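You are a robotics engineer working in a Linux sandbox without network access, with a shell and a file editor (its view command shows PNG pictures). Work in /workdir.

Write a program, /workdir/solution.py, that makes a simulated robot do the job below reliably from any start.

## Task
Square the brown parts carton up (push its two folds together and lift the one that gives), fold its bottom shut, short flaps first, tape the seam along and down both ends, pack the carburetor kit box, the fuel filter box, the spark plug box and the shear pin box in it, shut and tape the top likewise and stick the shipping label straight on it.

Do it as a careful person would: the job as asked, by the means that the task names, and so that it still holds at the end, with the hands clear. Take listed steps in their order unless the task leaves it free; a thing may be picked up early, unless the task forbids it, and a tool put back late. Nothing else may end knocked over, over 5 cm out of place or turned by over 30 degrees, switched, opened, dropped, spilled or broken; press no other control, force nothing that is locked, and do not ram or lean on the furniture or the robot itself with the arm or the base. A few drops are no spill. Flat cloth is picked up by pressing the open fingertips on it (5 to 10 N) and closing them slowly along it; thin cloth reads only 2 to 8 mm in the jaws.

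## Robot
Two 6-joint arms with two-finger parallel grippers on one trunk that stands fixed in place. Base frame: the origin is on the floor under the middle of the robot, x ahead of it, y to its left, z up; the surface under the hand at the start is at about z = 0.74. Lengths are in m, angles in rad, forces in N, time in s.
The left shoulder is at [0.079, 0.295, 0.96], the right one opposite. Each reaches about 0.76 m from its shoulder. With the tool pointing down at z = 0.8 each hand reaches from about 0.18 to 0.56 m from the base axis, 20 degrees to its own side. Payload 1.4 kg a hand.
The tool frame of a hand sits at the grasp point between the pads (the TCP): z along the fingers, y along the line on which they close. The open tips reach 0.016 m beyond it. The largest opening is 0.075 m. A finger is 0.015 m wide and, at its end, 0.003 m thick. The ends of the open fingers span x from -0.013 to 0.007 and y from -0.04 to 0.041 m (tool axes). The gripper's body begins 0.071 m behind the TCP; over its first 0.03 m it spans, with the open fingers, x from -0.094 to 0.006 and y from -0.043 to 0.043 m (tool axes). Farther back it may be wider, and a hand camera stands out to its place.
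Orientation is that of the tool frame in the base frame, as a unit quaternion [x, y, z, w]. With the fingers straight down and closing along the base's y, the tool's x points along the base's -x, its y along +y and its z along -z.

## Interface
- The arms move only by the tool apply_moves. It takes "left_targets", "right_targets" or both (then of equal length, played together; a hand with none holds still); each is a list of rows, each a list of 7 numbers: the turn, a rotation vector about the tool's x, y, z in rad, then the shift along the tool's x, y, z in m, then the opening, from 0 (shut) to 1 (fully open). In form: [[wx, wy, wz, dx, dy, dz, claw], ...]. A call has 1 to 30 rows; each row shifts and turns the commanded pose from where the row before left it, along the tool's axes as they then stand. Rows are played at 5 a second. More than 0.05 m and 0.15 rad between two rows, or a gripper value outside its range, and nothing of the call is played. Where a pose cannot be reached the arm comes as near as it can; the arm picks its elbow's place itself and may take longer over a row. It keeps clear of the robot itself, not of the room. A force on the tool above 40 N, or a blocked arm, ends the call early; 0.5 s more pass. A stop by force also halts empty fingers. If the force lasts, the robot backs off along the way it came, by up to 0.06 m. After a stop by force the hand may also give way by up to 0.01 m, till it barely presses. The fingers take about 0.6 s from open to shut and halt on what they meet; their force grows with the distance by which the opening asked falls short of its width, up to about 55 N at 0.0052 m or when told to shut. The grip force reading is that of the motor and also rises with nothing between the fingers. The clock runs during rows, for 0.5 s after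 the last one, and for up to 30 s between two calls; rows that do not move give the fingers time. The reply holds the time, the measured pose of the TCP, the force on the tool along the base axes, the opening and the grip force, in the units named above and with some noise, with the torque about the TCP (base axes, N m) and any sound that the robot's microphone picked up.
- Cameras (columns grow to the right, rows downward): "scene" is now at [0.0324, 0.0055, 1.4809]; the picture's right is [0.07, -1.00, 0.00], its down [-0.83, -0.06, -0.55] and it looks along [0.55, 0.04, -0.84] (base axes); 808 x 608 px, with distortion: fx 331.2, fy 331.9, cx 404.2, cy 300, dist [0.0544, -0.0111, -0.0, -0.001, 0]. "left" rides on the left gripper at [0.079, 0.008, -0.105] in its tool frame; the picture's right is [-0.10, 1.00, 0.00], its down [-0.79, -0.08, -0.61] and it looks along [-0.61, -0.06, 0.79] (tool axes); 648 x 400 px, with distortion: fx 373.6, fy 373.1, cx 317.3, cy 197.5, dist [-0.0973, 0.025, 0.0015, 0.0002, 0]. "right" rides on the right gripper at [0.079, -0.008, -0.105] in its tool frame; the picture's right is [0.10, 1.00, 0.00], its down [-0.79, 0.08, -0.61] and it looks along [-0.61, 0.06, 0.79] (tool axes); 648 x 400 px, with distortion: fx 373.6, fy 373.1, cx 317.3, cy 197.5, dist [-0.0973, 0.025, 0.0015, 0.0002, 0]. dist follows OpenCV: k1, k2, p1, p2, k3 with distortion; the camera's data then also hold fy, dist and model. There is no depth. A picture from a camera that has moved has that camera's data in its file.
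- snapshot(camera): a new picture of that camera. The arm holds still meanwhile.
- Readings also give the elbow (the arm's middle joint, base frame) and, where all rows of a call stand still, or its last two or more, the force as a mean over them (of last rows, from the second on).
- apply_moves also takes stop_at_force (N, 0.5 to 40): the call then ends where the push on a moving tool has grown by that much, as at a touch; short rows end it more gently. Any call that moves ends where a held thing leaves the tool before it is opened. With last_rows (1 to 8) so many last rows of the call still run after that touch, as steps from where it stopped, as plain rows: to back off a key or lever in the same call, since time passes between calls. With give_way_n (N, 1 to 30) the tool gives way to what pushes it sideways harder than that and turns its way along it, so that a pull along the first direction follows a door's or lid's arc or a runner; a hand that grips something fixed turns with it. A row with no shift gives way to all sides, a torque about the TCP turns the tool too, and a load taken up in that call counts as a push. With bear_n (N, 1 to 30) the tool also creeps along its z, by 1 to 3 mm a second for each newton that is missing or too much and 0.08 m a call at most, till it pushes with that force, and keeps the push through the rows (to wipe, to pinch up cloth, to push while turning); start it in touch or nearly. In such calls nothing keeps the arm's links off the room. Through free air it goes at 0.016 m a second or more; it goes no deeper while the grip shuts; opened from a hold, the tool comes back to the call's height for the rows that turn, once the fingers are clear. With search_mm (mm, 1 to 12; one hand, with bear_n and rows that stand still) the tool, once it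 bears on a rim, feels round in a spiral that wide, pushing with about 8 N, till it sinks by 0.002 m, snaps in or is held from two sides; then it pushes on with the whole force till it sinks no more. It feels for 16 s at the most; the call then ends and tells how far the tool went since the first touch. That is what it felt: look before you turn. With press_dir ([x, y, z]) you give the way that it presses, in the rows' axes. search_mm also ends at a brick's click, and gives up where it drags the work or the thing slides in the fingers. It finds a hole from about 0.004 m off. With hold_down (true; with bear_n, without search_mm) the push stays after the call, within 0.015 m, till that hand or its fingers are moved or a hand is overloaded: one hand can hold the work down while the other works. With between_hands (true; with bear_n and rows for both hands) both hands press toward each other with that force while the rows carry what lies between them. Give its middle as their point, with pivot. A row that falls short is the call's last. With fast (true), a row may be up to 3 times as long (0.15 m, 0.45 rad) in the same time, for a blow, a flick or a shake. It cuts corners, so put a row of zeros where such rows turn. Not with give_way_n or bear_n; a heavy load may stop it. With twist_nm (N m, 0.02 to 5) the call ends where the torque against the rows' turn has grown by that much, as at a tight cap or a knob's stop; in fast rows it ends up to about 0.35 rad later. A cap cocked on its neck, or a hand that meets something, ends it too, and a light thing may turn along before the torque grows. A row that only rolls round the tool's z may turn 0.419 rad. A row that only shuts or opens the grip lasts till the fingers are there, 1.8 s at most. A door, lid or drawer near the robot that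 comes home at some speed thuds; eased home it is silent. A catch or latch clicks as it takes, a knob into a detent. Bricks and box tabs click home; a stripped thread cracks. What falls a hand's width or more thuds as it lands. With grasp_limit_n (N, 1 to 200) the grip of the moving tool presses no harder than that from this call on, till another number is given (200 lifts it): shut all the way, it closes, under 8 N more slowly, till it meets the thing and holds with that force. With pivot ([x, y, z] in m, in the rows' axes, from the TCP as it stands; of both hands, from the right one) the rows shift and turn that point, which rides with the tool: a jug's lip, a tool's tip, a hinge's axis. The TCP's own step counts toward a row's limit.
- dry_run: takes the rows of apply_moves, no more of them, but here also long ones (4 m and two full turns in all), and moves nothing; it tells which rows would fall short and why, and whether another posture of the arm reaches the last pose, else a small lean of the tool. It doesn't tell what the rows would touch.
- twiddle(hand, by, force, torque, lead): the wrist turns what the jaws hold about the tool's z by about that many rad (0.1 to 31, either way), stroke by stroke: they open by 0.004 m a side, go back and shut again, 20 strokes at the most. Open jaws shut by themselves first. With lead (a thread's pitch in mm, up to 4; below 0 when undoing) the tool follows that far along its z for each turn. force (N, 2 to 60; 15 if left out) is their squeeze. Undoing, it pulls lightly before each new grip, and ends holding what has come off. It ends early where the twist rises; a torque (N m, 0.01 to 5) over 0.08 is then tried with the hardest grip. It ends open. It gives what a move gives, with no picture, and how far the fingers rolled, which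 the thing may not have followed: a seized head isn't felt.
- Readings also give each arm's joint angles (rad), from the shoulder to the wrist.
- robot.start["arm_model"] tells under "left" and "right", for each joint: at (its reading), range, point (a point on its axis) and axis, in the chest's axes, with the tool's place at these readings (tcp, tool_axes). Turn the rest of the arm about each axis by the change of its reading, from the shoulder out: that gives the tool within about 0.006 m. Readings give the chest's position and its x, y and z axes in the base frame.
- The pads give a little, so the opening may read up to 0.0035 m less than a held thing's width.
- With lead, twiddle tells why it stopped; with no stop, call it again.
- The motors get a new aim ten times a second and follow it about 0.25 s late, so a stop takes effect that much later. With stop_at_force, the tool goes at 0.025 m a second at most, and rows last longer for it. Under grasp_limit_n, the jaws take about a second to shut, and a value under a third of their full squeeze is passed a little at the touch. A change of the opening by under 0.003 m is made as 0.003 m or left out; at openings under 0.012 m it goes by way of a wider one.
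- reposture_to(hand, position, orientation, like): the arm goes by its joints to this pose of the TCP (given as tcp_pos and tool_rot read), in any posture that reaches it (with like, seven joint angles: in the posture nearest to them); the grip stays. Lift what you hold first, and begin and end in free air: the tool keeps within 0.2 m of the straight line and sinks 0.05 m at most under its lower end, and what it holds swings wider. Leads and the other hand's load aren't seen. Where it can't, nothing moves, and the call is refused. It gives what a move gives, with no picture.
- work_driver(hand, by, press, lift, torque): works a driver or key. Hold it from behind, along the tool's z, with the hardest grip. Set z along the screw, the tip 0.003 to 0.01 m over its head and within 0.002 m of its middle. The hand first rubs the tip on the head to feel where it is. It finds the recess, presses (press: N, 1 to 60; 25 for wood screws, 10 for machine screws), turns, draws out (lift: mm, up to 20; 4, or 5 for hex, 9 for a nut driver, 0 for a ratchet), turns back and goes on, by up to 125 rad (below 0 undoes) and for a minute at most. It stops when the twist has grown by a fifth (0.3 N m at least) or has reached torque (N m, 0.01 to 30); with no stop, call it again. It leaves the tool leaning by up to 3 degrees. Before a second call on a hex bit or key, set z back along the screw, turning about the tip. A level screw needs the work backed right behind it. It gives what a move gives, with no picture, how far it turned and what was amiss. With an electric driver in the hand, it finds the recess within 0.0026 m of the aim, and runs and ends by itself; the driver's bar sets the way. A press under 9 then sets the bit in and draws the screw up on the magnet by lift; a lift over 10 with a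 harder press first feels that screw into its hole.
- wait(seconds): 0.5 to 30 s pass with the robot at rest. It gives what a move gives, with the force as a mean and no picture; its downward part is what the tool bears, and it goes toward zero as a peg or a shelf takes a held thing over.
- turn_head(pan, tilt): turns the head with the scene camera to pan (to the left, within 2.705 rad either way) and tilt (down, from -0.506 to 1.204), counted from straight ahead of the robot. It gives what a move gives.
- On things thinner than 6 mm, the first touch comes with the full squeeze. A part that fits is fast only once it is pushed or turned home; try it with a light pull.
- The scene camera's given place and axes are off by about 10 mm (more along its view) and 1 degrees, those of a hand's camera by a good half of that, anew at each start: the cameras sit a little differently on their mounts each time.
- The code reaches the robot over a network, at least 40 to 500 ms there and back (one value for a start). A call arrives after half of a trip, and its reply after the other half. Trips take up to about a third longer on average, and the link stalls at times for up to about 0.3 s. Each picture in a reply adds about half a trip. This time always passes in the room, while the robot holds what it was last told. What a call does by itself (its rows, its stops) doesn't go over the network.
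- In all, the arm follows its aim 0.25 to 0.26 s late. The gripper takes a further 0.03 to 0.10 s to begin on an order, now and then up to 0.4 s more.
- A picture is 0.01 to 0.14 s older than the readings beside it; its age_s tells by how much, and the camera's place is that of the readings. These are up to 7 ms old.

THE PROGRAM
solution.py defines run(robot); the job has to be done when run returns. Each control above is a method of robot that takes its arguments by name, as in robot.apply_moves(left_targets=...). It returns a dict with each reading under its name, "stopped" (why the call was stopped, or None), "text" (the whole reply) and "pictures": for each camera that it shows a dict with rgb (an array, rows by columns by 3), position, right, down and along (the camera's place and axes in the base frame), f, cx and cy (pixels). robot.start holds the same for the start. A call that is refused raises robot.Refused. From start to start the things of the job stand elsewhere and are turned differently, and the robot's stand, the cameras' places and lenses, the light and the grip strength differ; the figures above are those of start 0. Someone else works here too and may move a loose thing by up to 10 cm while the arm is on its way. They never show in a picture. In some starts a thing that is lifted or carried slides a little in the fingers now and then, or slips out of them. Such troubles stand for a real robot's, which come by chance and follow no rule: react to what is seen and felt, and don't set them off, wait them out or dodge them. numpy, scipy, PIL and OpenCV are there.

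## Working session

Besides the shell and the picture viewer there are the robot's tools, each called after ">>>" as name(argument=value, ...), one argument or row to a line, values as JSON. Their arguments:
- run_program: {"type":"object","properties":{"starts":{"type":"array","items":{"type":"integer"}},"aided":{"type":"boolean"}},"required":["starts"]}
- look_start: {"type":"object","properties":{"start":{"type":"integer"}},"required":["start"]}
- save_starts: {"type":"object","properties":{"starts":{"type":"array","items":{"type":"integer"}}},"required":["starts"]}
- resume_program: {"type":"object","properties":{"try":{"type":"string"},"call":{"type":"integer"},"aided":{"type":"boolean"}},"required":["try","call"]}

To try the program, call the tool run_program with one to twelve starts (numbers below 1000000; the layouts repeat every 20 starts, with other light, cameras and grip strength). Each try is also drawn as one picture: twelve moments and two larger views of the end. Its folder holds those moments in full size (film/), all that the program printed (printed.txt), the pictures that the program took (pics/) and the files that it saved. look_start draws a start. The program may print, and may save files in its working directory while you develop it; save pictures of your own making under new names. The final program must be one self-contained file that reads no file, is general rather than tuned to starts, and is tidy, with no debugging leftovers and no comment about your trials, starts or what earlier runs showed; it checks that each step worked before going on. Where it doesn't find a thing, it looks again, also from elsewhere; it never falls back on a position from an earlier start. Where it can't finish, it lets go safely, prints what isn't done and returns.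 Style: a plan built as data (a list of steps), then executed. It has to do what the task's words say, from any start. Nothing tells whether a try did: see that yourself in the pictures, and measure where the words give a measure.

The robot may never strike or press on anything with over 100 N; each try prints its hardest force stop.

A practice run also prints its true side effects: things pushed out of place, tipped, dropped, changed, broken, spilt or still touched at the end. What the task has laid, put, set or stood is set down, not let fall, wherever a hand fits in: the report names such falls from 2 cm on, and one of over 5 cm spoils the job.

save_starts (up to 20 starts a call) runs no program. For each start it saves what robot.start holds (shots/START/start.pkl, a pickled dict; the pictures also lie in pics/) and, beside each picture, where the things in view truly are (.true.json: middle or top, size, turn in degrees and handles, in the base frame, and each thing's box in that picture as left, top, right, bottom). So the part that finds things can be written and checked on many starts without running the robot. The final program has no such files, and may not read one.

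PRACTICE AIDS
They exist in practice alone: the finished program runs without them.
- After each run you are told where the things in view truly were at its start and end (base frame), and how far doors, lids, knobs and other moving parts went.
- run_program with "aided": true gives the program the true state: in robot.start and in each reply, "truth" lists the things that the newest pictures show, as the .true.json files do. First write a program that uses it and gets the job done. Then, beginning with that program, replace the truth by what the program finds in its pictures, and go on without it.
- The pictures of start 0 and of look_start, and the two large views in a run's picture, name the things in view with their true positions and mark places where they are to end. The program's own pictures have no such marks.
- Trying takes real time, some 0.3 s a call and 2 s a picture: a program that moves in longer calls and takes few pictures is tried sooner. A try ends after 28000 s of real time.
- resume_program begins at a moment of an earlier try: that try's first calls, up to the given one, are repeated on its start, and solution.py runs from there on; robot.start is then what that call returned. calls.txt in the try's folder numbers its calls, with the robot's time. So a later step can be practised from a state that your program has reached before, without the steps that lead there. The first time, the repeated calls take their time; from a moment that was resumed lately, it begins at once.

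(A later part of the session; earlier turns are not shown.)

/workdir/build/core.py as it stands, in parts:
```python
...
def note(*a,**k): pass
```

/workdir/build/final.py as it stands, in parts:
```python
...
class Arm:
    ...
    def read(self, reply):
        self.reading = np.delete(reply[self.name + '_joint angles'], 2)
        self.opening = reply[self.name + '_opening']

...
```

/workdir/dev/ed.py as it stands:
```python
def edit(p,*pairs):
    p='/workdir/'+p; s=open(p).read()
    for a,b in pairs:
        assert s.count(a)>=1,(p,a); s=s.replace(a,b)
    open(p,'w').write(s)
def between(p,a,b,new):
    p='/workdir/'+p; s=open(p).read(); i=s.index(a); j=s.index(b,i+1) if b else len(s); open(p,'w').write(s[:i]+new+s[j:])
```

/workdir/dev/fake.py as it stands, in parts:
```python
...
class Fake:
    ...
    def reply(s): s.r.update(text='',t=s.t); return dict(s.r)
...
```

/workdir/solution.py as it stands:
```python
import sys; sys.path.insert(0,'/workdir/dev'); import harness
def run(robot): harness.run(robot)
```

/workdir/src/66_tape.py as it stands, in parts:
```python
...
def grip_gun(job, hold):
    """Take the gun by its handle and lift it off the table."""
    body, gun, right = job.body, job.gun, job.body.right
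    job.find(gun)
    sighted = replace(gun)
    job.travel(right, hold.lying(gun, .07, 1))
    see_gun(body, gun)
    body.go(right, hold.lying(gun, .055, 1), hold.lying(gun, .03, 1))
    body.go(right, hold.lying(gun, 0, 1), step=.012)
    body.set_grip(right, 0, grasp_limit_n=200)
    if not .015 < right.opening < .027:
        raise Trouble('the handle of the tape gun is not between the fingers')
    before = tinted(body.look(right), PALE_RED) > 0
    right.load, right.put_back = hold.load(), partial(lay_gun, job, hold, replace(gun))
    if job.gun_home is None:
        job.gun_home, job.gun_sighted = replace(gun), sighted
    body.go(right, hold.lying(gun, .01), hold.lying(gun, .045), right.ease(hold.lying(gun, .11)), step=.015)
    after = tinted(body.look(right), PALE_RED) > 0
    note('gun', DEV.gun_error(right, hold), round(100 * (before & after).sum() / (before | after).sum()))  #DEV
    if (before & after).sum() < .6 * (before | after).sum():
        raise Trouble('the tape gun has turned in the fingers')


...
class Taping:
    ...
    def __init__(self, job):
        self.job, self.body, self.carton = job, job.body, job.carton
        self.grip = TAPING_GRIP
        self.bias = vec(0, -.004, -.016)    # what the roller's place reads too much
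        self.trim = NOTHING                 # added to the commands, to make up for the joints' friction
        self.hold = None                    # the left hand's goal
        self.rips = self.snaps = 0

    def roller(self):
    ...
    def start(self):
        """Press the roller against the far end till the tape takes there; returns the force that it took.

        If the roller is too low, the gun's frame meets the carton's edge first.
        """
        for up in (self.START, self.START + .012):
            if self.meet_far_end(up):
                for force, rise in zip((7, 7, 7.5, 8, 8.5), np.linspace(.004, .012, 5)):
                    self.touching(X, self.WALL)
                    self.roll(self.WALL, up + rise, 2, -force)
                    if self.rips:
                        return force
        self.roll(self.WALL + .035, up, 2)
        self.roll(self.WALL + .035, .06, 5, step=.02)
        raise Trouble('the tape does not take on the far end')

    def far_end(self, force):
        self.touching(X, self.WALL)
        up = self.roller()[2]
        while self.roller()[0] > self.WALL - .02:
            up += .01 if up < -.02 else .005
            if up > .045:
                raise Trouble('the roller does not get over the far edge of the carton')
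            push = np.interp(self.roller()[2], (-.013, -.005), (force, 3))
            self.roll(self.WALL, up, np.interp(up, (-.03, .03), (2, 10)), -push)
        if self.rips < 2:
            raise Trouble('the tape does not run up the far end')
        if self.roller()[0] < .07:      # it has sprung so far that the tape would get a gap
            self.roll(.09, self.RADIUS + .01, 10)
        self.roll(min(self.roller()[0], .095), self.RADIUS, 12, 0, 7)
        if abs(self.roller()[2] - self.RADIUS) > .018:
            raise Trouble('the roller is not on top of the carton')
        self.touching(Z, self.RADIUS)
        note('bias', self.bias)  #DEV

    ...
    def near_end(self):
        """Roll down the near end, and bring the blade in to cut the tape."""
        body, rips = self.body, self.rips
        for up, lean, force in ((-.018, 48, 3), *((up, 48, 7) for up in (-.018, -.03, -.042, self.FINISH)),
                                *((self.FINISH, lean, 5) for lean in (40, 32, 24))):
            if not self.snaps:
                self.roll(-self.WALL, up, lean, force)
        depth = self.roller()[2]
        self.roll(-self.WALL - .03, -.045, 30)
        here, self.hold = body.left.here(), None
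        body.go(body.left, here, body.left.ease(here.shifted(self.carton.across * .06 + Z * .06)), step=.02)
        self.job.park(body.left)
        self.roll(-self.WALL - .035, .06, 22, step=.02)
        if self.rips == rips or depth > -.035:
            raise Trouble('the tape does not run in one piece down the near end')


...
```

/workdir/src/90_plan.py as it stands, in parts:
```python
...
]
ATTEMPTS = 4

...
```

```bash
cd /workdir && grep -n "heard" src/*.py | cut -c1-160; cat src/62_square.py src/64_flaps.py
```

```text
src/40_body.py:13:        self.heard = ''
src/40_body.py:26:        self.heard += ''.join(line for line in reply['text'].splitlines() if 'heard' in line)
src/66_tape.py:131:    `lean` is how far the handle leans toward the robot. Tape is heard to rip off the roll wherever
src/66_tape.py:167:        self.body.heard = ''
src/66_tape.py:170:        self.rips += self.body.heard.count('rip')
src/66_tape.py:171:        self.snaps += self.body.heard.count('snap')
# ---------------------------------------------------------------------------------------------
# Squaring the carton
# ---------------------------------------------------------------------------------------------

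NAIL = vec(0, WIDEST / 2, .016)      # the inner face of one open fingertip
PINNING = 16


def pin_and_nail(flat):
    return (Goal(flat.point(.015, -.03, .012), tool(flat.bearing - 88, 33, -85), 0),
            Goal(flat.point(-.155, -.075, 0), tool(flat.bearing + 15, 28, -76), 1, at=NAIL))


def raising_ease(job, flat):
    """How easy it is to raise and take the flap of the flat carton, if it lies like this.

    Turned to the right, it brings the two hands too near each other.
    """
    (left, right), (pin, nail), blocks = job.body.arms, pin_and_nail(flat), job.blocks(job.flat)
    hold = flap_hold(flat.point(-.053, .03, .009), spin(Z, flat.bearing), 44, grip=.85)
    return min(10 * job.table.inset(nail.place), (flat.bearing + 19) / 40,
               left.comfort(replace(pin, push=-PINNING * Z), blocks),
               *(right.comfort(goal, blocks) for goal in (nail, replace(nail, push=-5 * Z), nail.shifted(Z * .05),
                                                          hold, hold.shifted(-hold.turn[:, 2] * .055))))


def drag_track(arm, points, blocks):
    """The ease and the goals for a fingertip that presses along these points. It only grips up to a tilt of 30."""
    pull = 2.8 * unit(points[-1] - points[0] + 1e-6)
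    turns = [tool(-arm.side * bearing, tilt, -arm.side * roll) for bearing, tilt, roll in (
        (0, 10, 0), (20, 20, 0), (20, 30, 0), (50, 30, 0), (50, 30, 85), (80, 30, 85))]
    tracks = [[Goal(point, turn, 0, pull - 8 * Z) for point in points] for turn in turns]
    return easiest((min(.3, *(arm.comfort(goal, blocks) for goal in (goals[0], goals[-1]))), goals) for goals in tracks)


def easiest(choices):
    return max(choices, key=lambda choice: choice[0])


def drag(job, thing, tracks):
    """Press fingertips on a thing and slide it along {arm: [goal, ...]}."""
    body = job.body
    for arm, goals in tracks.items():
        job.travel(arm, goals[0].shifted(Z * .04, push=NOTHING))
    job.confirm(thing)
    body.move({arm: [replace(goals[0], push=push) for push in (NOTHING, -8 * Z)] for arm, goals in tracks.items()}, step=.01)
    lag = dict.fromkeys(tracks, NOTHING)
    for k in [*range(1, max(map(len, tracks.values()))), -1]:
        body.move({arm: [goals[k].shifted(lag[arm])] for arm, goals in tracks.items()}, step=.01)
        misses = {arm: goals[k].place - arm.point() for arm, goals in tracks.items()}
        if any(size(miss) > .03 or miss[2] > .011 for miss in misses.values()):
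            break
        lag = {arm: (lag[arm] + .6 * at_height(miss, 0)).clip(-.02, .02) for arm, miss in misses.items()}
    body.move({arm: [arm.here(), arm.here().shifted(Z * .05)] for arm in tracks}, step=.015)


def drag_flat(job, spot):
    """Slide the flat carton to a spot, under a fingertip of each hand."""
    arms, flat, blocks = job.body.arms, job.flat, job.blocks(job.flat)
    poses = [flat.toward(spot, share) for share in np.linspace(0, 1, 2 + int(flat.way_to(spot) / .03))]

    def both(ahead):
        eases, tracks = zip(*[easiest(drag_track(arm, [pose.point(ahead, arm.side * aside, .011) for pose in poses], blocks)
                                      for aside in (.085, .12, .06)) for arm in arms])
        return min(eases), dict(zip(arms, tracks))

    ease, tracks = easiest(map(both, (0, .04, -.04, .09, -.085)))
    note('drag', spot.place, float(spot.bearing), ease)  #DEV
    drag(job, flat, tracks)
    flat.place, flat.bearing = spot.place, spot.bearing
    job.park()


def place_flat(job):
    """Slide the flat carton to where both hands can work on it."""
    flat, blocks = job.flat, job.blocks(job.flat)

    def room(spot):
        return min(spot.block().floor_gap(block) for block in blocks if block.half[2])

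    def merit(spot):
        if room(spot) < .005:
            return room(spot) - 1
        squeeze = min(room(flat), room(spot), .015) - min(room(flat.toward(spot, share)) for share in (.25, .5, .75))
        return min(raising_ease(job, spot), 10 * room(spot) + .1, .35) - .6 * flat.way_to(spot) - 30 * max(0, squeeze)

    for wanted in (.13, .11, .07, .03):
        job.find(flat)
        note('ease', raising_ease(job, flat))  #DEV
        if raising_ease(job, flat) > wanted:
            return
        drag_flat(job, max((FlatCarton(vec(x, y, TABLE), bearing) for x in np.arange(.38, .49, .015)
                            for y in np.arange(-.14, .13, .02) for bearing in range(-12, 19, 5)), key=merit))
    raise Trouble('the flat carton cannot be brought within reach')


def meet_edge(body, flat, nail):
    """Bring the fingertip against the flap, or under it if it is partly raised; returns where its crease is.

    The fingertip would stick on the table, so it skims just above.
    """
    right, ahead, floor = body.right, level(flat.bearing), body.right.point(NAIL)[2] - TABLE
    body.creep(right, *[replace(nail, place=flat.point(back, -.075, floor + .004))
                        for back in (-.155, -.15, -.143, -.136, -.129, -.122)])
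    body.go(right, replace(nail, place=at_height(right.point(NAIL), TABLE + floor + .002), push=5 * ahead - Z), step=.006)
    miss = right.point(NAIL) - flat.point(-.128, -.075, floor)
    note('edge', floor, miss @ ahead, miss[2])  #DEV
    if miss @ ahead < -.018:
        raise Trouble('the fingertip does not reach the edge of the flap')
    if miss @ ahead > .016 or miss[2] > .009:
        return flat.point(-.053, -.075, floor + .004)
    return right.point(NAIL) + ahead * Carton.FLAP


def raise_flap(job):
    """The left hand pins the flat carton, and a right fingertip bends its upper bottom flap up."""
    body, flat = job.body, job.flat
    left, right = body.arms
    place_flat(job)
    ahead, (pin, nail) = level(flat.bearing), pin_and_nail(flat)
    job.travel(left, pin.shifted(Z * .04))
    job.travel(right, nail.shifted(Z * .04))
    job.confirm(flat)
    body.move({left: [pin, replace(pin, push=-PINNING * Z)], right: [nail, replace(nail, push=-5 * Z)]}, step=.01)
    pin = replace(pin, place=left.point())
    body.go(left, replace(pin, push=-PINNING * Z - 2 * ahead))
    crease, force, last = meet_edge(body, flat, nail), 7, None

    def ray(angle):
        return Z * sin(angle) - ahead * cos(angle)

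    for _ in range(14):
        reached = atan((right.point(NAIL) - crease)[2], (crease - right.point(NAIL)) @ ahead)
        note('flap', reached, size(right.point(NAIL) - crease), force)  #DEV
        if last is not None and last < 25 and reached > last + 35 and size(right.point(NAIL) - crease) > .065:
            raise Trouble('the fingertip has slipped off the flap')
        if reached > 70:
            break
        if last is not None and reached - last < 5:
            force = min(force + 1, 14)
        last, target = reached, min(reached + 12, 74)
        push = force * ray((reached + target) / 2 + 90) - 4 * ray((reached + target) / 2)
        try:
            body.move({left: [replace(pin, push=at_height(-.6 * push, -PINNING))],
                       right: [replace(nail, place=crease + Carton.FLAP * ray(target), push=push)]}, step=.01)
        except Trouble:
            if reached < 50:
                raise
            break
    body.move({left: [replace(pin, push=-10 * Z), pin.shifted(Z * .02)],
               right: [replace(nail, place=flat.point(back, -.075, up)) for back, up in ((-.11, .06), (-.15, .05))]},
              step=.015)
    body.go(left, pin.shifted(vec(0, .15, .13)))
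    body.go(right, replace(nail, place=flat.point(-.16, -.10, .13)))
    job.park()
    body.look()


def flap_hold(corner, wall, angle, **more):
    """The right hand on the raised flap, given the left end of its crease and its wall's axes."""
    inward = wall @ vec(cos(angle), 0, -sin(angle))
    return Goal(corner - wall[:, 1] * .095 - inward * .043, frame(inward, -wall[:, 1]), **more)


def pinch_flap(job):
    body, flat = job.body, job.flat
    right = body.right
    hold = flap_hold(flat.point(-.053, .03, .009), spin(Z, flat.bearing), 44, grip=.85)
    job.travel(right, hold.shifted(-hold.turn[:, 2] * .055))
    body.look(right)  #DEV
    body.go(right, hold, step=.01)
    body.set_grip(right, 0, grasp_limit_n=200)
    body.look(right)  #DEV
    if not .0012 < right.opening < .009:
        raise Trouble('the flap is not between the fingers')
    right.put_back = partial(lay_flat, body, hold)


def lay_flat(body, hold):
    right = body.right
    if right.opening > .001:
        body.go(right, hold.shifted(Z * .08, grip=0), replace(hold, grip=0), step=.015)
    body.release(right, hold.grip)
    body.go(right, right.here().shifted(-right.turn()[:, 2] * .055), step=.015)


def unfolding(share):
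    """The held wall's corner and axes, and the axes of the wall beside it, part way through."""
    def part(first, last):
        return first + (last - first) * share

    beside = spin(Z, part(5, 50)) @ spin(Y, part(8, 34)) @ spin(X, -part(12, 16))
    corner = vec(part(.33, .45), part(-.06, -.01), part(.96, 1.09) + .4 * share * (1 - share))
    return corner, beside @ spin(X, 176 * share), beside


def unfold(job):
    """Lift the carton by the flap and roll it against the left hand, so that its folds close in."""
    body = job.body
    left, right = body.arms

    def hands(share, lead):
        corner, wall, beside = unfolding(share)
        post = Goal(corner + beside @ vec(.035, .105, .005 - lead), tool(-62 - 6 * share, 46 + 20 * share, -45), 0)
        return post, flap_hold(corner, wall, 36, grip=0)

    post, hold = hands(0, -.05)
    body.go(right, right.here().shifted(Z * .08), hold)
    body.travel(left, post.shifted(vec(0, .08, .03)), job.blocks())
    body.go(left, post)
    for shares in ((0, .1, .2, .3), (.4, .5, .6), (.7, .8, .9, 1)):
        posts, holds = zip(*[hands(share, .015 * share) for share in shares])
        body.move({left: posts, right: holds}, step=.02)
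        body.look()  #DEV
    post, hold = hands(1, .04)
    body.go(left, post, step=.01)
    body.wait(4)
    body.look()  #DEV
    corner, _, beside = unfolding(1)
    body.go(left, *[replace(post, place=corner + beside @ spin(X, angle) @ vec(.035, .105, .005)) for angle in (20, 40)],
            Goal(vec(.38, .2, 1.15), tool(-50, 70, -45)), step=.02)
    job.park(left)
    body.look()  #DEV


def stand_up(job):
    """Stand the squared carton bottom up, bend the held flap straight again and let go."""
    body = job.body
    right = body.right
    carton = Carton(*job.poses['working'], np.zeros(4))
    wall = np.c_[-Z, carton.along, -carton.across]
    corner = carton.point(Carton.LENGTH / 2, -Carton.WIDTH / 2, -Carton.BOARD)
    start, lying, _ = unfolding(1)
    body.go(right, *[flap_hold(start + (corner + Z * .035 - start) * share, blend(lying, wall, share), 36)
                     for share in (.25, .5, .75, 1)])
    body.look()  #DEV
    body.go(right, flap_hold(corner - Z * .005, wall, 35), step=.01)
    right.put_back = None
    corner = corner - Z * .005 + right.point() - flap_hold(corner - Z * .005, wall, 35).place
    body.go(right, *[flap_hold(corner, wall, angle, push=-5 * Z) for angle in (35, 25, 15, 5)], step=.01)
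    body.look()  #DEV
    here = right.here()
    body.go(right, here)
    body.set_grip(right, .8)
    body.go(right, here.shifted(Z * .03), here.shifted(vec(-.01, -.03, .06)), step=.015)
    job.carton = carton
    job.park()
    job.see_carton()


# ---------------------------------------------------------------------------------------------
# Folding the flaps
# ---------------------------------------------------------------------------------------------

@dataclass
class Fold:
    """A fingertip that turns a flap about its crease."""
    arm: Arm
    crease: np.ndarray
    inward: np.ndarray
    turns: dict             # the hand's bearing, tilt and roll at some angles of the flap
    grip: float
    radius: float = .055
    force: float = 4
    outward: float = 0
    at: np.ndarray = field(default_factory=TIP.copy)

    def ray(self, angle):
        return Z * cos(angle) + self.inward * sin(angle)

    def felt(self):
        """The fingertip's angle about the crease, and its distance from it."""
        offset = self.arm.point(self.at) - self.crease
        return nearest(atan(offset @ self.inward, offset[2]), 60), math.hypot(offset @ self.inward, offset[2])

    def goal(self, angle, push=NOTHING):
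        return Goal(self.crease + self.radius * self.ray(angle), tool_along(angle, self.turns), self.grip, push, self.at)

    def beside(self, inward, up, angle):
        return Goal(self.crease + self.inward * inward + Z * up, tool_along(angle, self.turns), self.grip, at=self.at)


def turn_flaps(body, folds, goal, steady=None, wiggle=NOTHING, enough=180, lead=14, most=10, tries=16):
    """Turn flaps in step, each with no more force than it needs, and tell if they got to their goals.

    With one flap alone, the other hand stays at the goal `steady` and takes up the level force.
    Beyond the angle `enough`, or somewhat before it under a hard push, a flap that meets something
    counts as there.
    """
    goal, before, trim = np.full(len(folds), goal, float), None, NOTHING
    for _ in range(tries):
        angles, radii = np.array([fold.felt() for fold in folds]).T
        note('felt', angles, radii, [(fold.force, round(fold.outward * 10)) for fold in folds], trim)  #DEV
        stuck = np.zeros(len(folds), bool) if before is None else (
            (angles - before[0] < .3 * (before[1] - before[0])) & (before[1] - before[0] > 5))
        home = angles > enough - 6 * np.array([max(0, fold.force - 5) for fold in folds])
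        goal = np.where(stuck & home, angles, goal)
        if (angles > goal - 3).all():
            return True
        stuck &= ~home
        targets = np.minimum(np.minimum(angles, angles.min() + lead) + lead, goal + 2)
        sways = (1, -.7, 0) if stuck.any() and angles.max() > 50 else (0,)
        goals = {}
        for k, fold in enumerate(folds):
            fold.force = min(most, fold.force + stuck[k])
            fold.outward = float(np.clip(fold.outward + 100 * (fold.radius - radii[k]), -2.5, 2.5))
            between = (angles[k] + targets[k]) / 2
            push = fold.force * fold.ray(between + 90) + fold.outward * fold.ray(between)
            goals[fold.arm] = [fold.goal(targets[k], push + wiggle * sway * fold.arm.side) for sway in sways]
        if steady:
            other = body.other(fold.arm)
            trim = (trim + 120 * at_height(steady.place - other.point(steady.at), 0)).clip(-4, 4)
            goals[other] = [replace(steady, push=steady.push + trim - at_height(push, 0))]
        before = angles, targets
        body.move(goals, step=.012)
    return False


def short_folds(body, carton):
    bearing = carton.bearing
    return (Fold(body.left, carton.point(-.109, 0, -.008), carton.along,
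                 {-45: (bearing, 42, 0), 0: (bearing, 24, 0), 25: (bearing, 25, 0), 60: (bearing, 35, 0),
                  100: (bearing, 42, 0), 145: (bearing, 30, 0)}, 1, .052),
            Fold(body.right, carton.point(.109, 0, -.008), -carton.along,
                 {-45: (77, 52, 30), 0: (89, 52, 30), 45: (89, 48, 35), 90: (109, 41, 24), 145: (97, 28, 6)}, 0))


def crease_alone(body, fold, other, angle):
    """Bend one short flap while the other hand backs up the opposite wall."""
    backing, force = other.beside(0, .004, -20), fold.force
    body.move({other.arm: [other.beside(-.012, .015, -20), backing],
               fold.arm: [fold.goal(-10), fold.goal(0, 2 * fold.inward)]}, step=.012)
    bent = turn_flaps(body, [fold], angle, backing, most=8, tries=12)
    body.look()  #DEV
    body.move({other.arm: [backing, backing, other.beside(-.02, .02, -20), other.goal(-20),
                           other.goal(0, 2 * other.inward)],
               fold.arm: [fold.goal(angle / 2), fold.goal(0)]}, step=.012)
    fold.force, fold.outward = force, 0
    return bent


def has_slid(job):
    """Whether the stiffer short flap has pushed the carton along, instead of turning half shut like the other."""
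    carton = job.carton
    seen = replace(carton, flaps=np.r_[45, 45, carton.flaps[2:]])
    seen.find(job.body.look(), [job.gun.block()], job.clutter)
    note('slid', (seen.place - carton.place) @ carton.along, seen.flaps)  #DEV
    return abs((seen.place - carton.place) @ carton.along) > .02


def fold_short_flaps(job, bends):
    """Bend the near and the far flap well past shut, so that they spring back to about level."""
    body, carton = job.body, keep_in_place(job) if job.carton.quarters else job.see_carton()
    if carton.flaps[2:].max() > 35:
        return
    folds = near, far = short_folds(body, carton)
    edges = [(fold, Carton.FLAP * sin(angle), Carton.FLAP * cos(angle) - .02, angle)
             for fold, angle in zip(folds, np.minimum(carton.flaps, 0))]
    for fold, inward, _, _ in edges:
        job.travel(fold.arm, fold.beside(inward - .04, .11, -45))
    body.move({fold.arm: [fold.beside(inward - .035, up, angle)] for fold, inward, up, angle in edges})
    body.look()  #DEV
    body.move({fold.arm: [replace(fold.beside(inward - .005, up, angle), push=2 * fold.inward)]
               for fold, inward, up, angle in edges}, step=.012)
    one_by_one, job.flaps_begun = job.flaps_begun, True
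    if one_by_one:
        crease_alone(body, far, near, 85)
        crease_alone(body, near, far, 85)
    elif carton.quarters:
        crease_alone(body, far, near, 55)
    if not turn_flaps(body, folds, 45, most=7, tries=9) or not one_by_one and has_slid(job):
        body.move({fold.arm: [fold.beside(-.03, .055, 0), fold.beside(-.04, .11, -45)] for fold in folds}, step=.02)
        raise Trouble('the short flaps do not give')
    for fold in folds:
        fold.force = 5
    turn_flaps(body, folds, bends, wiggle=carton.across * 3, enough=min(bends) - 12)
    body.wait(5)
    body.look()  #DEV
    body.move({fold.arm: [fold.beside(.045, .01, 90), fold.beside(.035, .05, 60), fold.beside(.015, .11, 60)]
               for fold in folds}, step=.02)
    job.park()
    if job.see_carton([90, 90, *carton.flaps[2:]]).flaps[1] < 55:
        raise Trouble('the far flap is not creased')
    if not carton.shows_near_flap(job.view):
        carton.flaps[0] = -20
        raise Trouble('the near flap is not creased')
    job.flaps_begun = False


def long_folds(body, carton):
    along = -.07 if carton.quarters else -.02
    return (Fold(body.left, carton.point(along, .079, -.004), -carton.across,
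                 {0: (-94, 52, -7), 90: (-94, 44, -42)}, 0, .058, 6, 1),
            Fold(body.right, carton.point(along, -.079, -.004), carton.across,
                 {angle: (carton.bearing + 90, tilt, 90) for angle, tilt in ((0, 55), (45, 46), (90, 40))}, 0, .054, 5))


def way_in(fold, flap):
    """A fingertip's way to the outside of a long flap that stands at this angle."""
    splay = min(flap, 0)
    return [fold.beside(.07 * sin(splay) - .035, .12, 0), fold.beside(.05 * sin(splay) - .03, .047, 0), fold.goal(splay)]


def approach(job, ways):
    """Bring the hands in together along {arm: [over, near, there]}."""
    for arm, way in ways.items():
        job.travel(arm, way[0])
    for k, step in ((1, .03), (2, .012)):
        job.body.move({arm: [way[k]] for arm, way in ways.items()}, step=step)


def steadying(carton, left):
    """The left hand's way in to where it backs up the carton while the right long flap is folded.

    On the packed carton it stands astride the left flap, so that its inner finger holds down the
    near flap, which the boxes keep from being bent far enough to lie level by itself.
    """
    if carton.quarters:
        astride = Goal(carton.point(-.075, .075, -.012), tool(carton.bearing, 45), .6)
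        return [astride.shifted(Z * .12), astride, astride.shifted(carton.across * -.018)]
    return [left.beside(-.035, .12, 0), left.beside(-.025, .032, 0), left.beside(0, .032, 0)]


def fold_long_flaps(job):
    """Press the long flaps shut, one after the other, until they are creased."""
    body, carton = job.body, job.see_carton()
    folds = left, right = long_folds(body, carton)
    over, near, steady = way = steadying(carton, left)
    approach(job, {left.arm: way, right.arm: way_in(right, carton.flaps[3])})
    if not turn_flaps(body, [right], 35, steady, most=9, tries=9):
        raise Trouble('the long flap catches on the short ones')
    turn_flaps(body, [right], 87, steady)
    body.look()  #DEV
    body.move({left.arm: [near], right.arm: [right.goal(90, -8 * Z)]}, step=.012)
    pin = Goal(right.arm.point() - .004 * Z, tool(carton.bearing + 90, 21, 90), 0, -11 * Z)
    way = way_in(left, carton.flaps[2])
    body.go(left.arm, *([over, *way[:2]] if carton.quarters else way[1:2]))
    body.move({left.arm: way[2:], right.arm: [pin]}, step=.012)
    body.look()  #DEV
    turn_flaps(body, [left], 87, pin)
    body.move({left.arm: [left.goal(90, -8 * Z)], right.arm: [pin]}, step=.012)
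    body.wait(10)
    body.look()  #DEV
    body.move({fold.arm: [fold.goal(60), fold.goal(30), fold.beside(.01, .11, 30)] for fold in folds}, step=.02)
    job.park()
    if job.see_carton([90, 90, 53, 53]).flaps[2:].min() < 30:
        raise Trouble('a long flap is not creased')
```

```bash
cd /workdir && grep -h "heard" runs/112_*/log.txt | sed 's/.*heard: //; s/ |.*//' | sort | uniq -c | sort -rn | head -20; dev/py <<'EOF'
from ed import *
edit('src/40_body.py',
("        self.heard = ''\n","        self.sounds = []\n"),
("""        self.heard += ''.join(line for line in reply['text'].splitlines() if 'heard' in line)
""","""        self.sounds += re.findall('rip|snap', ' '.join(re.findall('heard.*', reply['text'])))
"""))
edit('src/66_tape.py',
("        self.rips = self.snaps = 0\n","        self.body.sounds = []\n"),
("        self.body.heard = ''\n",""),
("""        self.rips += self.body.heard.count('rip')
        self.snaps += self.body.heard.count('snap')
""",""),
("""                    if self.rips:
                        return force""","""                    if self.body.sounds[-1:] == ['rip']:
                        self.body.sounds = []
                        return force"""),
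("        if self.rips < 2:\n","        if 'rip' not in self.body.sounds:\n"),
("        body, rips = self.body, self.rips\n","        body, rips = self.body, self.body.sounds.count('rip')\n"),
("            if not self.snaps:\n","            if 'snap' not in body.sounds:\n"),
("        if self.rips == rips or depth","        if body.sounds.count('rip') == rips or depth"),
("< .6 * (before | after).sum()","< .75 * (before | after).sum()"),
)
edit('src/90_plan.py',("ATTEMPTS = 4","ATTEMPTS = 5"))
EOF
grep -h "^    gun (\|^    gun \[" runs/11[0-2]_*/log.txt | awk '{print $NF}' | sort -n | head -20 | tr '\n' ' '; cat src/68_turn.py src/72_label.py
```

```text
    322 rip
     23 snap
     18 rip, rip
      4 rip, snap, rip
      1 snap, rip, snap, rip, snap
      1 snap, rip, snap
[-1,-6,-3] [-1,-9,-4] [-1,0,-9] [-1,10,-2] [-10,-6,-3] [-10,-6,-4] [-10,1,-6] [-11,0,3] [-12,-5,-5] [-12,-9,-5] [-12,0,-7] [-13,-2,2] [-16,-10,-4] [-17,-11,-5] [-2,-7,-8] [-2,10,0] [-2,11,-3] [-21,-16,-5] [-23,-11,-1] [-23,-6,-3] # ---------------------------------------------------------------------------------------------
# Carrying the carton between both hands
# ---------------------------------------------------------------------------------------------

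def palm(arm, place, bearing, pitch, out=0., squeeze=0., lift=0.):
    """An open hand with the outer face of a finger flat on a long wall of a carton at this place.

    To stand farther `out`, it closes its fingers, which spares it room on its other side.
    """
    outward, closed = level(bearing + 90) * arm.side, max(0, out - .012)
    return Goal(place + outward * (Carton.WIDTH / 2 + Carton.BOARD + out - closed),
                tool(bearing, pitch) @ spin(X, 18 * arm.side), 1 - 2 * closed / WIDEST,
                Z * lift - outward * squeeze, vec(-.022, -arm.side * .052, -.02))


def carry(job, height, pitch, path, squeeze=7):
    """Squeeze the carton between both hands, take it through (place, bearing, pitch) and let go."""
    body, carton = job.body, job.carton
    start = at_height(carton.place, height), carton.bearing

    def hands(*poses, step=.012):
        body.move({arm: [palm(arm, *pose) for pose in poses] for arm in body.arms}, step=step, swing=.1)

    def palms():
        return np.array([arm.point(palm(arm, *start, 0).at) for arm in body.arms])

    for arm in body.arms:
        job.travel(arm, palm(arm, start[0] + Z * .02, start[1], min(pitch, 45), .045))
    hands((*start, pitch, .04), step=.025)
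    hands((*start, pitch, .025), (*start, pitch, .012), (*start, pitch, .005), (*start, pitch, 0, squeeze))
    body.look()  #DEV
    offset = palms().mean(0) - start[0]
    for pose in path[:-1]:
        note('span', size(np.subtract(*palms())))  #DEV
        if not .135 < size(np.subtract(*palms())) < .185:
            raise Trouble('the carton is not between the hands')
        hands((*pose, 0, squeeze, .5))
    body.look()  #DEV
    place, bearing, pitch = path[-1]
    carton.place, carton.bearing = at_height(place, TABLE), bearing
    place = place + at_height(place + offset - palms().mean(0), 0).clip(-.015, .015)
    note('lag', offset, place - path[-1][0])  #DEV
    hands((place + Z * .015, bearing, pitch, 0, squeeze, .5), (place - Z * .006, bearing, pitch, 0, squeeze))
    hands((place, bearing, pitch, .012), (place, bearing, pitch, .045))
    hands((place + Z * .02, bearing, max(pitch, 16), .045), step=.025)


def shift_carton(job, purpose):
    """Bring the carton to its pose for a purpose."""
    (place, bearing), carton = job.poses[purpose], job.see_carton()
    height = max(carton.middle[2] + .008, TABLE + .082)
    carry(job, height, 16, [(at_height(carton.place + (place - carton.place) * share, height + .018 * (share < 1)),
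                             carton.bearing + (bearing - carton.bearing) * share, 16) for share in (0, .5, .99, 1)])
    job.park()
    job.see_carton()


def keep_in_place(job, purpose='working', distance=.025, angles=(-4, 6)):
    """Find the carton, and bring it back to its pose if it has strayed."""
    (place, bearing), carton = job.poses[purpose], job.see_carton()
    if size(carton.place - place) > distance or not angles[0] < carton.bearing - bearing < angles[1]:
        shift_carton(job, purpose)
    return carton


def count_quarters(job):
    """See how far the carton has been tipped. Its outline hardly tells, but the tape on its upper face does."""
    carton = job.carton
    carton.quarters = 2
    middle, far = job.see_carton([0] * 4).shows_tape(job.view, (-.03, .075), TABLE + .183)
    carton.quarters, carton.flaps = (0, np.full(4, 90.)) if middle else (1 if far else 2, np.zeros(4))
    return carton.quarters


def quarter_turn(job, quarters):
    """Tip the carton a quarter turn away from the robot, in the air."""
    if count_quarters(job) >= quarters:
        return
    (place, bearing), carton = job.poses['turning'], keep_in_place(job, 'turning', .045, (-12, 12))
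    low, high, end = ((.865, .925, .849), (.86, .90, .80))[carton.quarters]
    path = [(at_height(carton.place, (low + high) / 2), carton.bearing, 68)]
    path += [(at_height(place, high), bearing, pitch) for pitch in (56, 37, 19, 0)]
    carry(job, low, 68, path + [(at_height(place, end), bearing, -17)], 9)
    job.park()
    if count_quarters(job) < quarters:
        raise Trouble('the carton has swung back between the hands')


# ---------------------------------------------------------------------------------------------
# The label
# ---------------------------------------------------------------------------------------------

LABEL_ASIDE = .031      # the label goes on the left half of the top, as the leaflet shows


@dataclass
class LabelGrip:
    """A pinch on the label's end: the hand's bearing against the label, and the fingertips' place."""
    skew: float
    depth: float = .014
    aside: float = 0.
    droop: float = 14.

    def goal(self, place, bearing, pitch, gap=0.):
        """The label's pinched end, pitched down, has its centre line at this place."""
        axes = spin(Z, bearing) @ spin(Y, pitch)
        return Goal(place + axes[:, 1] * self.aside, axes @ tool(self.skew, 90, -90), gap / WIDEST)

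    def shape(self, tip, turn):
        """The strips of the label, as it hangs from the fingers."""
        axes = turn @ tool(self.skew, 90, -90).T
        free, side = Label.LENGTH - self.depth, axes[:, 1] * Label.WIDTH / 2
        steps = [-self.depth * X, *(spin(Y, share * self.droop) @ X * free / 3 for share in (.6, 1, 1.15))]
        line = tip - axes[:, 1] * self.aside + np.r_[[steps[0], NOTHING], np.cumsum(steps[1:], 0)] @ axes.T
        return [np.array([a - side, a + side, b + side, b - side]) for a, b in zip(line, line[1:])]


def at_label(label, grip, tilt, along, up, gap=0.):
    """The hand with its fingertips so far in from the label's free edge, and so far above it."""
    tip = label.place + level(label.bearing) * (along - Label.LENGTH / 2) + Z * up
    return grip.goal(tip, label.bearing, 90 - tilt, gap)


def label_approach(job):
    """The bearing against the label and the tilt with which the right hand reaches its end best."""
    blocks = [block.grown(-.008) for block in job.blocks(job.label)[:-1]]

    def merit(way):
        skew, tilt = way
        ease = min(job.body.right.comfort(at_label(job.label, LabelGrip(skew), tilt, along, up, .034), blocks)
                   for along, up in ((.02, 0), (-.01, 0), (.026, .1)))
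        return min(ease, .2) - .003 * abs(skew) - .002 * abs(tilt - 50)

    return max(product((0, -10, -20, 10, 20), (32, 40, 50, 60, 70)), key=merit)


def pinch_label(job, skew, tilt):
    """Pinch the label's overhanging end by its faces; off its middle, if the robot's body is in the way."""
    body, label, right = job.body, job.label, job.body.right

    def hand(aside, along, up):
        return at_label(label, LabelGrip(skew, aside=aside), tilt, along, up, .034)

    def ease(goal):
        return min(.14, right.comfort(goal))

    def merit(way):
        return min(ease(hand(*way, up)) for up in (.04, .01)) - abs(way[0])

    job.travel(right, max((hand(-.02, *spot) for spot in ((-.03, .043), (-.015, .06), (-.005, .075))), key=ease))
    body.wait(.5)
    seen = replace(label)
    fit = seen.refine(body.look(right), by_size=True)
    note('label', skew, tilt, seen.place - label.place, seen.bearing - label.bearing, round(fit.quality * 100))  #DEV
    if fit.quality < .8 or size(seen.place - label.place) > .035:
        raise Trouble('the label is not where it was')
    label.place = seen.place
    aside, first = max(product((0, .01, .02), (-.022, -.012, -.004, .003)), key=merit)
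    note('label first', aside, first, merit((aside, first)))  #DEV
    if first > -.02:
        body.go(right, hand(aside, first, .07))
    inward = [along for along in (-.012, -.004, .003, .008, .012) if along > first]
    body.creep(right, hand(aside, first, .01), *[hand(aside, along, .002) for along in inward])
    body.look(right)  #DEV
    job.label_grip = LabelGrip(skew, aside=aside)
    try:
        body.set_grip(right, 0, grasp_limit_n=200)
    except Trouble:
        if right.opening > .004:        # else the label has only jerked the hand as it turned into the fingers' plane
            raise
    body.look(right)  #DEV


def take_label(job):
    """Peel the label off its feeder, unless it has left it already."""
    body, label, right = job.body, job.label, job.body.right
    if label.laid or (job.label_grip and replace(label).refine(body.look()).quality < .85):
        return
    job.find(label)
    skew, tilt = label_approach(job)
    pinch_label(job, skew, tilt)
    lifted = partial(at_label, label, job.label_grip)
    body.go(right, *[lifted(tilt, *spot) for spot in ((.017, .02), (.018, .035), (.022, .06), (.022, .1))], step=.008)
    left_behind = replace(label, height=label.place[2]).refine(body.look(right))
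    note('left behind', round(left_behind.quality * 100), DEV.label(job) if job.carton else '')  #DEV
    if left_behind.quality > .88:
        job.label_grip = None
        raise Trouble('the label is still on its feeder')
    body.go(right, right.ease(lifted(65, .02, .15)))


def return_label(job):
    """Lay a label that could not be stuck on back on its feeder."""
    body, right = job.body, job.body.right
    down = at_label(job.label, job.label_grip, label_approach(job)[1], .012, .003)
    job.travel(right, down.shifted(Z * .1))
    body.go(right, down, step=.008)
    body.release(right, .3)
    job.label_grip = None
    body.go(right, down.shifted(-down.turn[:, 2] * .045, grip=.3), step=.008)


def see_label_grip(job, glare):
    """How the label truly sits in the fingers. The pixels in `glare` are white without it."""
    right, view = job.body.right, job.body.look()
    fit = Fit(view, Label.evidence(view), lambda values: LabelGrip(*values).shape(right.point(), right.turn()),
              [np.add(astuple(job.label_grip), (turn, 0, 0, 0)) for turn in (-12, 0, 12)],
              (4, .004, .004, 4), hidden(view) | glare)
    grip = LabelGrip(*fit.values)
    note('held', fit.values[[0, 3]], fit.values[1:3], round(fit.quality * 100), round(fit.seen * 100), DEV.label(job))  #DEV
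    if fit.quality < .6 or not -.005 < grip.depth < .045 or abs(grip.aside) > .036:
        raise Trouble('the label is not in the fingers')
    job.label_grip = grip


def lay_label(job):
    """Lay the label's free end on the carton, pin it there, and draw the fingers from the other end."""
    body, carton = job.body, job.carton
    left, right = body.arms
    if job.label.laid:
        return

    def held(up, pitch, gap=0., back=0.):
        free = Label.LENGTH - job.label_grip.depth
        along = Label.LENGTH / 2 - math.sqrt(free ** 2 - min(up, .045) ** 2) - back
        return job.label_grip.goal(carton.point(along, LABEL_ASIDE, up - .003), carton.bearing, pitch, gap)

    glare = binary_dilation(Label.evidence(body.look()) > -.3, iterations=2)
    job.travel(right, held(.12, 15))
    body.reset_aim(right)
    for _ in range(2):
        body.go(right, held(.065, 8))
        body.wait(.5)
        see_label_grip(job, glare)
    trim = body.creep(right, *[held(up, pitch) for up, pitch in ((.058, 12), (.05, 18), (.035, 24))])
    body.go(right, *[held(up, 24).shifted(at_height(trim, 0)) for up in (.025, .015, .007)], step=.006)
    body.look()  #DEV
    pin = Goal(carton.point(.035, LABEL_ASIDE, -.003), tool(carton.bearing - 80, 38), .35)
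    job.travel(left, pin.shifted(Z * .05))
    body.go(left, pin.shifted(Z * .01), replace(pin, push=-6 * Z), step=.01)
    out = [held(up, 24, .01, back) for up, back in ((.011, 0), (.011, 0), (.011, 0), (.012, .01), (.015, .025), (.02, .04))]
    away = held(.06, 30, .01, .04).shifted(-carton.across * .06)
    job.label_grip, job.label.laid = None, True
    body.go(right, *out, step=.006)
    body.look(right)  #DEV
    body.go(right, away)
    body.go(left, pin, pin.shifted(Z * .04))
    job.park(right)
    note('laid', DEV.label(job))  #DEV


def press_label(job):
    """Press the label on, strip by strip, and check that it lies straight on the top."""
    body, carton, left = job.body, job.carton, job.body.left
    spots = [Goal(carton.point(along, LABEL_ASIDE, -.003), tool(carton.bearing - 10, 30), grip)
             for grip, way in ((.75, 1), (.25, -1)) for along in np.linspace(.046, -.046, 6) * way]
    job.travel(left, spots[0].shifted(Z * .04))
    for spot in spots:
        body.go(left, spot.shifted(Z * .012), spot, *[replace(spot, push=-7 * Z)] * 3, spot, spot.shifted(Z * .015),
                step=.015)
    body.go(left, spots[-1].shifted(Z * .05))
    job.park()
    stuck = Label(carton.point(0, LABEL_ASIDE, 0), carton.bearing, carton.point(0, 0, -.003)[2])
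    job.see_carton(blocks=[stuck.block().grown(.005)])
    fit = stuck.refine(job.view)
    along, across, _ = np.abs((stuck.place - carton.place) @ spin(Z, carton.bearing))
    note('stuck', float(along), float(across), float(stuck.bearing - carton.bearing), round(fit.quality * 100), DEV.label(job))  #DEV
    if fit.quality < .7 or along > .045 or across > .043 or abs(stuck.bearing - carton.bearing) > 8:
        raise Trouble('the label does not lie straight on the top')
```

```bash
cd /workdir && grep -h "^    gun \(\[\|None\)" runs/11[12]_*/log.txt | awk 'NF==3{print $3":"$2}' | sort -n | head -12 | tr '\n' ' '; python3 dev/build.py; cat dev/build.py; python3 -m pyflakes build/final.py 2>&1 | head; awk 'length>120' build/final.py | wc -l; awk 'length>125' build/final.py | wc -l; wc -l build/final.py
```

```text
65:[-27,-6,-98] 86:[-16,-13,-4] 87:[-17,-11,-8] 87:[-6,-11,-10] 88:[2,7,-4] 89:[-24,-12,-3] 89:[-31,-5,-1] 89:[-5,-6,-5] 89:[12,7,-8] 90:[12,8,-17] 90:[7,9,-13] 90:[8,5,-5] #!/usr/bin/env python3
"""build.py -> build/core.py (with #DEV lines) and build/final.py (without)"""
import glob,re
src=''.join(open(f).read() for f in sorted(glob.glob('/workdir/src/*.py')))
open('/workdir/build/core.py','w').write(src+'\ndef note(*a,**k): pass\n')
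open('/workdir/build/final.py','w').write(''.join(l for l in src.splitlines(True) if not l.rstrip().endswith('#DEV')))
python3.13: No module named pyflakes
19
4
2761 build/final.py
```

```bash
cd /workdir && cp build/final.py solution.py && cp build/final.py keep/final_113.py && rm -rf keep/src_113 && cp -r src keep/src_113 && python3 -c "import ast;ast.parse(open('solution.py').read())" && grep -c "DEV\|note(" solution.py
```

```text
0
```

>>> run_program(
  starts=[100,101,102,103,104,105,106,107,108,109,110,111],
)

```text
start 100: the program ran to its end; ended at 1471 s after 732 calls; force stops 0; side effects: none; picture: runs/113_start100/film.png
truly, at the start (base frame, m): brown parts carton middle [0.413, 0.027, 0.742], turned -75.0 degrees; carburetor kit box middle [0.301, 0.264, 0.757], turned 61.0 degrees; brown parts carton inside top [0.368, 0.015, 0.818], turned -75.0 degrees; fuel filter box middle [0.413, 0.206, 0.761], turned 171.0 degrees; spark plug box middle [0.573, 0.145, 0.753], turned 87.0 degrees; shear pin box middle [0.355, 0.4, 0.755], turned 145.0 degrees; shipping label middle [0.621, -0.263, 0.815], turned -75.0 degrees; brown parts carton back bottom flap middle [0.364, -0.142, 0.751], turned to 0.0 degrees (shut 90.0, open 0.0); brown parts carton front bottom flap middle [0.325, 0.003, 0.742], turned to 0.0 degrees (shut 90.0, open 0.0); brown parts carton back wall middle [0.452, -0.118, 0.751], turned to 178.0 degrees (shut 90.0, open 0.0); brown parts carton left bottom flap middle [0.321, 0.033, 0.748], turned to 0.0 degrees (shut 90.0, open 0.0); brown parts carton left wall middle [0.406, 0.056, 0.748], turned to 2.0 degrees (shut 90.0, open 0.0); brown parts carton left top flap middle [0.49, 0.079, 0.748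], turned to 0.0 degrees (shut 90.0, open 0.0); brown parts carton back top flap middle [0.541, -0.094, 0.751], turned to 0.0 degrees (shut 90.0, open 0.0); brown parts carton front top flap middle [0.502, 0.05, 0.742], turned to 0.0 degrees (shut 90.0, open 0.0); red tape gun middle [0.379, -0.373, 0.769], turned -5.0 degrees
truly, at the end (base frame, m): brown parts carton middle [0.434, 0.124, 0.795], turned 10.0 degrees; shear pin box middle [0.494, 0.092, 0.762], turned -170.0 degrees; shipping label middle [0.445, 0.082, 0.85], turned -80.0 degrees; red tape gun middle [0.381, -0.368, 0.769], turned -4.0 degrees
truly, parts that move: brown parts carton back bottom flap turns from 90 (shut) to 0 (open) degrees: 0 at the start, -51.5 to 90.3 on the way, 90 at the end; brown parts carton front bottom flap turns from 90 (shut) to 0 (open) degrees: 0 at the start, -2.1 to 90.3 on the way, 90 at the end; brown parts carton back wall turns from 90 (shut) to 0 (open) degrees: 178 at the start, 45 to 178 on the way, 92.5 at the end; brown parts carton left bottom flap turns from 90 (shut) to 0 (open) degrees: 0 at the start, 0 to 149.8 on the way, 89.8 at the end; brown parts carton left wall turns from 90 (shut) to 0 (open) degrees: 2 at the start, 2 to 135 on the way, 87.5 at the end; brown parts carton left top flap turns from 90 (shut) to 0 (open) degrees: 0 at the start, -73.4 to 135.4 on the way, 89.9 at the end; brown parts carton back top flap turns from 90 (shut) to 0 (open) degrees: 0 at the start, -2.1 to 90.3 on the way, 90.2 at the end; brown parts carton front top flap turns from 90 (shut) to 0 (open) degrees: 0 at the start, 0 to 90.3 on the way, 90.2 at the end
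The carton is packed, taped and labelled.

start 101: the program ran to its end; ended at 1285 s after 726 calls; force stops 0; side effects: none; picture: runs/113_start101/film.png
truly, at the start (base frame, m): brown parts carton middle [0.48, 0.015, 0.742], turned -90.0 degrees; carburetor kit box middle [0.596, 0.358, 0.757], turned -162.0 degrees; brown parts carton inside top [0.433, 0.015, 0.818], turned -90.0 degrees; fuel filter box middle [0.438, 0.406, 0.761], turned -26.0 degrees; spark plug box middle [0.59, 0.214, 0.753], turned -137.0 degrees; shear pin box middle [0.374, 0.302, 0.755], turned -178.0 degrees; brown parts carton front bottom flap middle [0.389, 0.015, 0.742], turned to 0.0 degrees (shut 90.0, open 0.0); brown parts carton left bottom flap middle [0.393, 0.045, 0.748], turned to 0.0 degrees (shut 90.0, open 0.0); brown parts carton back bottom flap middle [0.389, -0.135, 0.751], turned to 0.0 degrees (shut 90.0, open 0.0); brown parts carton left wall middle [0.48, 0.045, 0.748], turned to 2.0 degrees (shut 90.0, open 0.0); brown parts carton back wall middle [0.48, -0.135, 0.751], turned to 178.0 degrees (shut 90.0, open 0.0); brown parts carton left top flap middle [0.567, 0.045, 0.748], turned to 0.0 degrees (shut 90.0, open 0.0); brown parts carton front top flap middle [0.571, 0.015, 0.742], turned to 0.0 degrees (shut 90.0, open 0.0); brown parts carton back top flap middle [0.571, -0.135, 0.751], turned to 0.0 degrees (shut 90.0, open 0.0)
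truly, at the end (base frame, m): brown parts carton middle [0.428, 0.115, 0.795], turned 8.0 degrees; shear pin box middle [0.489, 0.081, 0.762], turned -172.0 degrees; shipping label middle [0.435, 0.071, 0.85], turned -82.0 degrees; red tape gun middle [0.488, -0.439, 0.769], turned 2.0 degrees
truly, parts that move: brown parts carton front bottom flap turns from 90 (shut) to 0 (open) degrees: 0 at the start, 0 to 90.3 on the way, 90 at the end; brown parts carton left bottom flap turns from 90 (shut) to 0 (open) degrees: 0 at the start, 0 to 148.2 on the way, 89.8 at the end; brown parts carton back bottom flap turns from 90 (shut) to 0 (open) degrees: 0 at the start, -81.8 to 90.3 on the way, 90 at the end; brown parts carton left wall turns from 90 (shut) to 0 (open) degrees: 2 at the start, 2 to 135 on the way, 87.4 at the end; brown parts carton back wall turns from 90 (shut) to 0 (open) degrees: 178 at the start, 45 to 178 on the way, 92.6 at the end; brown parts carton left top flap turns from 90 (shut) to 0 (open) degrees: 0 at the start, -62.2 to 135.3 on the way, 90 at the end; brown parts carton front top flap turns from 90 (shut) to 0 (open) degrees: 0 at the start, -0.4 to 90.3 on the way, 90.3 at the end; brown parts carton back top flap turns from 90 (shut) to 0 (open) degrees: 0 at the start, -0.5 to 90.3 on the way, 90.2 at the end
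The carton is packed, taped and labelled.

start 102: the program ran to its end; ended at 1294 s after 748 calls; force stops 0; side effects: none; picture: runs/113_start102/film.png
truly, at the start (base frame, m): brown parts carton middle [0.359, -0.049, 0.742], turned -71.0 degrees; carburetor kit box middle [0.316, 0.298, 0.757], turned 180.0 degrees; brown parts carton inside top [0.315, -0.064, 0.818], turned -71.0 degrees; fuel filter box middle [0.542, 0.258, 0.761], turned -8.0 degrees; spark plug box middle [0.3, 0.145, 0.753], turned -114.0 degrees; shear pin box middle [0.535, 0.149, 0.755], turned -52.0 degrees; brown parts carton left bottom flap middle [0.267, -0.049, 0.748], turned to 0.0 degrees (shut 90.0, open 0.0); brown parts carton front bottom flap middle [0.273, -0.078, 0.742], turned to 0.0 degrees (shut 90.0, open 0.0); brown parts carton left wall middle [0.349, -0.02, 0.748], turned to 2.0 degrees (shut 90.0, open 0.0); brown parts carton back bottom flap middle [0.322, -0.22, 0.751], turned to 0.0 degrees (shut 90.0, open 0.0); brown parts carton back wall middle [0.408, -0.19, 0.751], turned to 178.0 degrees (shut 90.0, open 0.0); brown parts carton left top flap middle [0.432, 0.008, 0.748], turned to 0.0 degrees (shut 90.0, open 0.0); brown parts carton front top flap middle [0.446, -0.019, 0.742], turned to 0.0 degrees (shut 90.0, open 0.0); brown parts carton back top flap middle [0.495, -0.16, 0.751], turned to 0.0 degrees (shut 90.0, open 0.0); red tape gun middle [0.433, -0.41, 0.769], turned -2.0 degrees
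truly, at the end (base frame, m): brown parts carton middle [0.433, 0.12, 0.795], turned 8.0 degrees; shear pin box middle [0.496, 0.086, 0.762], turned 11.0 degrees; shipping label middle [0.449, 0.076, 0.85], turned -83.0 degrees; red tape gun middle [0.432, -0.412, 0.769], turned -4.0 degrees
truly, parts that move: brown parts carton left bottom flap turns from 90 (shut) to 0 (open) degrees: 0 at the start, -0.1 to 151.9 on the way, 89.8 at the end; brown parts carton front bottom flap turns from 90 (shut) to 0 (open) degrees: 0 at the start, -1.6 to 90.3 on the way, 90 at the end; brown parts carton left wall turns from 90 (shut) to 0 (open) degrees: 2 at the start, 2 to 135 on the way, 87.4 at the end; brown parts carton back bottom flap turns from 90 (shut) to 0 (open) degrees: 0 at the start, -79.1 to 90.3 on the way, 90 at the end; brown parts carton back wall turns from 90 (shut) to 0 (open) degrees: 178 at the start, 45 to 178 on the way, 92.6 at the end; brown parts carton left top flap turns from 90 (shut) to 0 (open) degrees: 0 at the start, -75.2 to 135.3 on the way, 89.9 at the end; brown parts carton front top flap turns from 90 (shut) to 0 (open) degrees: 0 at the start, 0 to 90.3 on the way, 90.2 at the end; brown parts carton back top flap turns from 90 (shut) to 0 (open) degrees: 0 at the start, -1.7 to 90.3 on the way, 90.2 at the end
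The carton is packed, taped and labelled.

start 103: the program ran to its end; ended at 837 s after 353 calls; force stops 0; side effects: none; picture: runs/113_start103/film.png
truly, at the start (base frame, m): brown parts carton middle [0.38, 0.039, 0.742], turned -104.0 degrees; carburetor kit box middle [0.379, 0.309, 0.757], turned 57.0 degrees; brown parts carton inside top [0.335, 0.051, 0.818], turned -104.0 degrees; fuel filter box middle [0.516, 0.23, 0.761], turned -168.0 degrees; spark plug box middle [0.216, 0.236, 0.753], turned -124.0 degrees; shear pin box middle [0.267, 0.447, 0.755], turned 1.0 degrees; shipping label middle [0.514, -0.214, 0.815], turned -105.0 degrees; red tape gun middle [0.352, -0.396, 0.769], turned -5.0 degrees; brown parts carton left bottom flap middle [0.303, 0.09, 0.748], turned to 0.0 degrees (shut 90.0, open 0.0); brown parts carton right wall middle [0.336, -0.136, 0.744], turned to 2.0 degrees (shut 90.0, open 0.0); brown parts carton right top flap middle [0.42, -0.157, 0.744], turned to -0.0 degrees (shut 90.0, open 0.0); brown parts carton front bottom flap middle [0.292, 0.062, 0.742], turned to 0.0 degrees (shut 90.0, open 0.0); brown parts carton left wall middle [0.388, 0.068, 0.748], turned to 2.0 degrees (shut 90.0, open 0.0); label feeder middle [0.539, -0.221, 0.777], turned -105.0 degrees; brown parts carton right bottom flap middle [0.251, -0.114, 0.744], turned to -0.0 degrees (shut 90.0, open 0.0); brown parts carton back wall middle [0.343, -0.106, 0.751], turned to 178.0 degrees (shut 90.0, open 0.0)
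truly, at the end (base frame, m): carburetor kit box middle [0.429, 0.355, 0.757], turned 0.0 degrees; brown parts carton inside top [0.354, 0.089, 0.818], turned -102.0 degrees; fuel filter box middle [0.529, 0.254, 0.761], turned 136.0 degrees; spark plug box middle [0.429, 0.48, 0.753], turned -180.0 degrees; shear pin box middle [0.267, 0.447, 0.755], turned 1.0 degrees; shipping label middle [0.514, -0.214, 0.815], turned -105.0 degrees; red tape gun middle [0.352, -0.396, 0.769], turned -5.0 degrees
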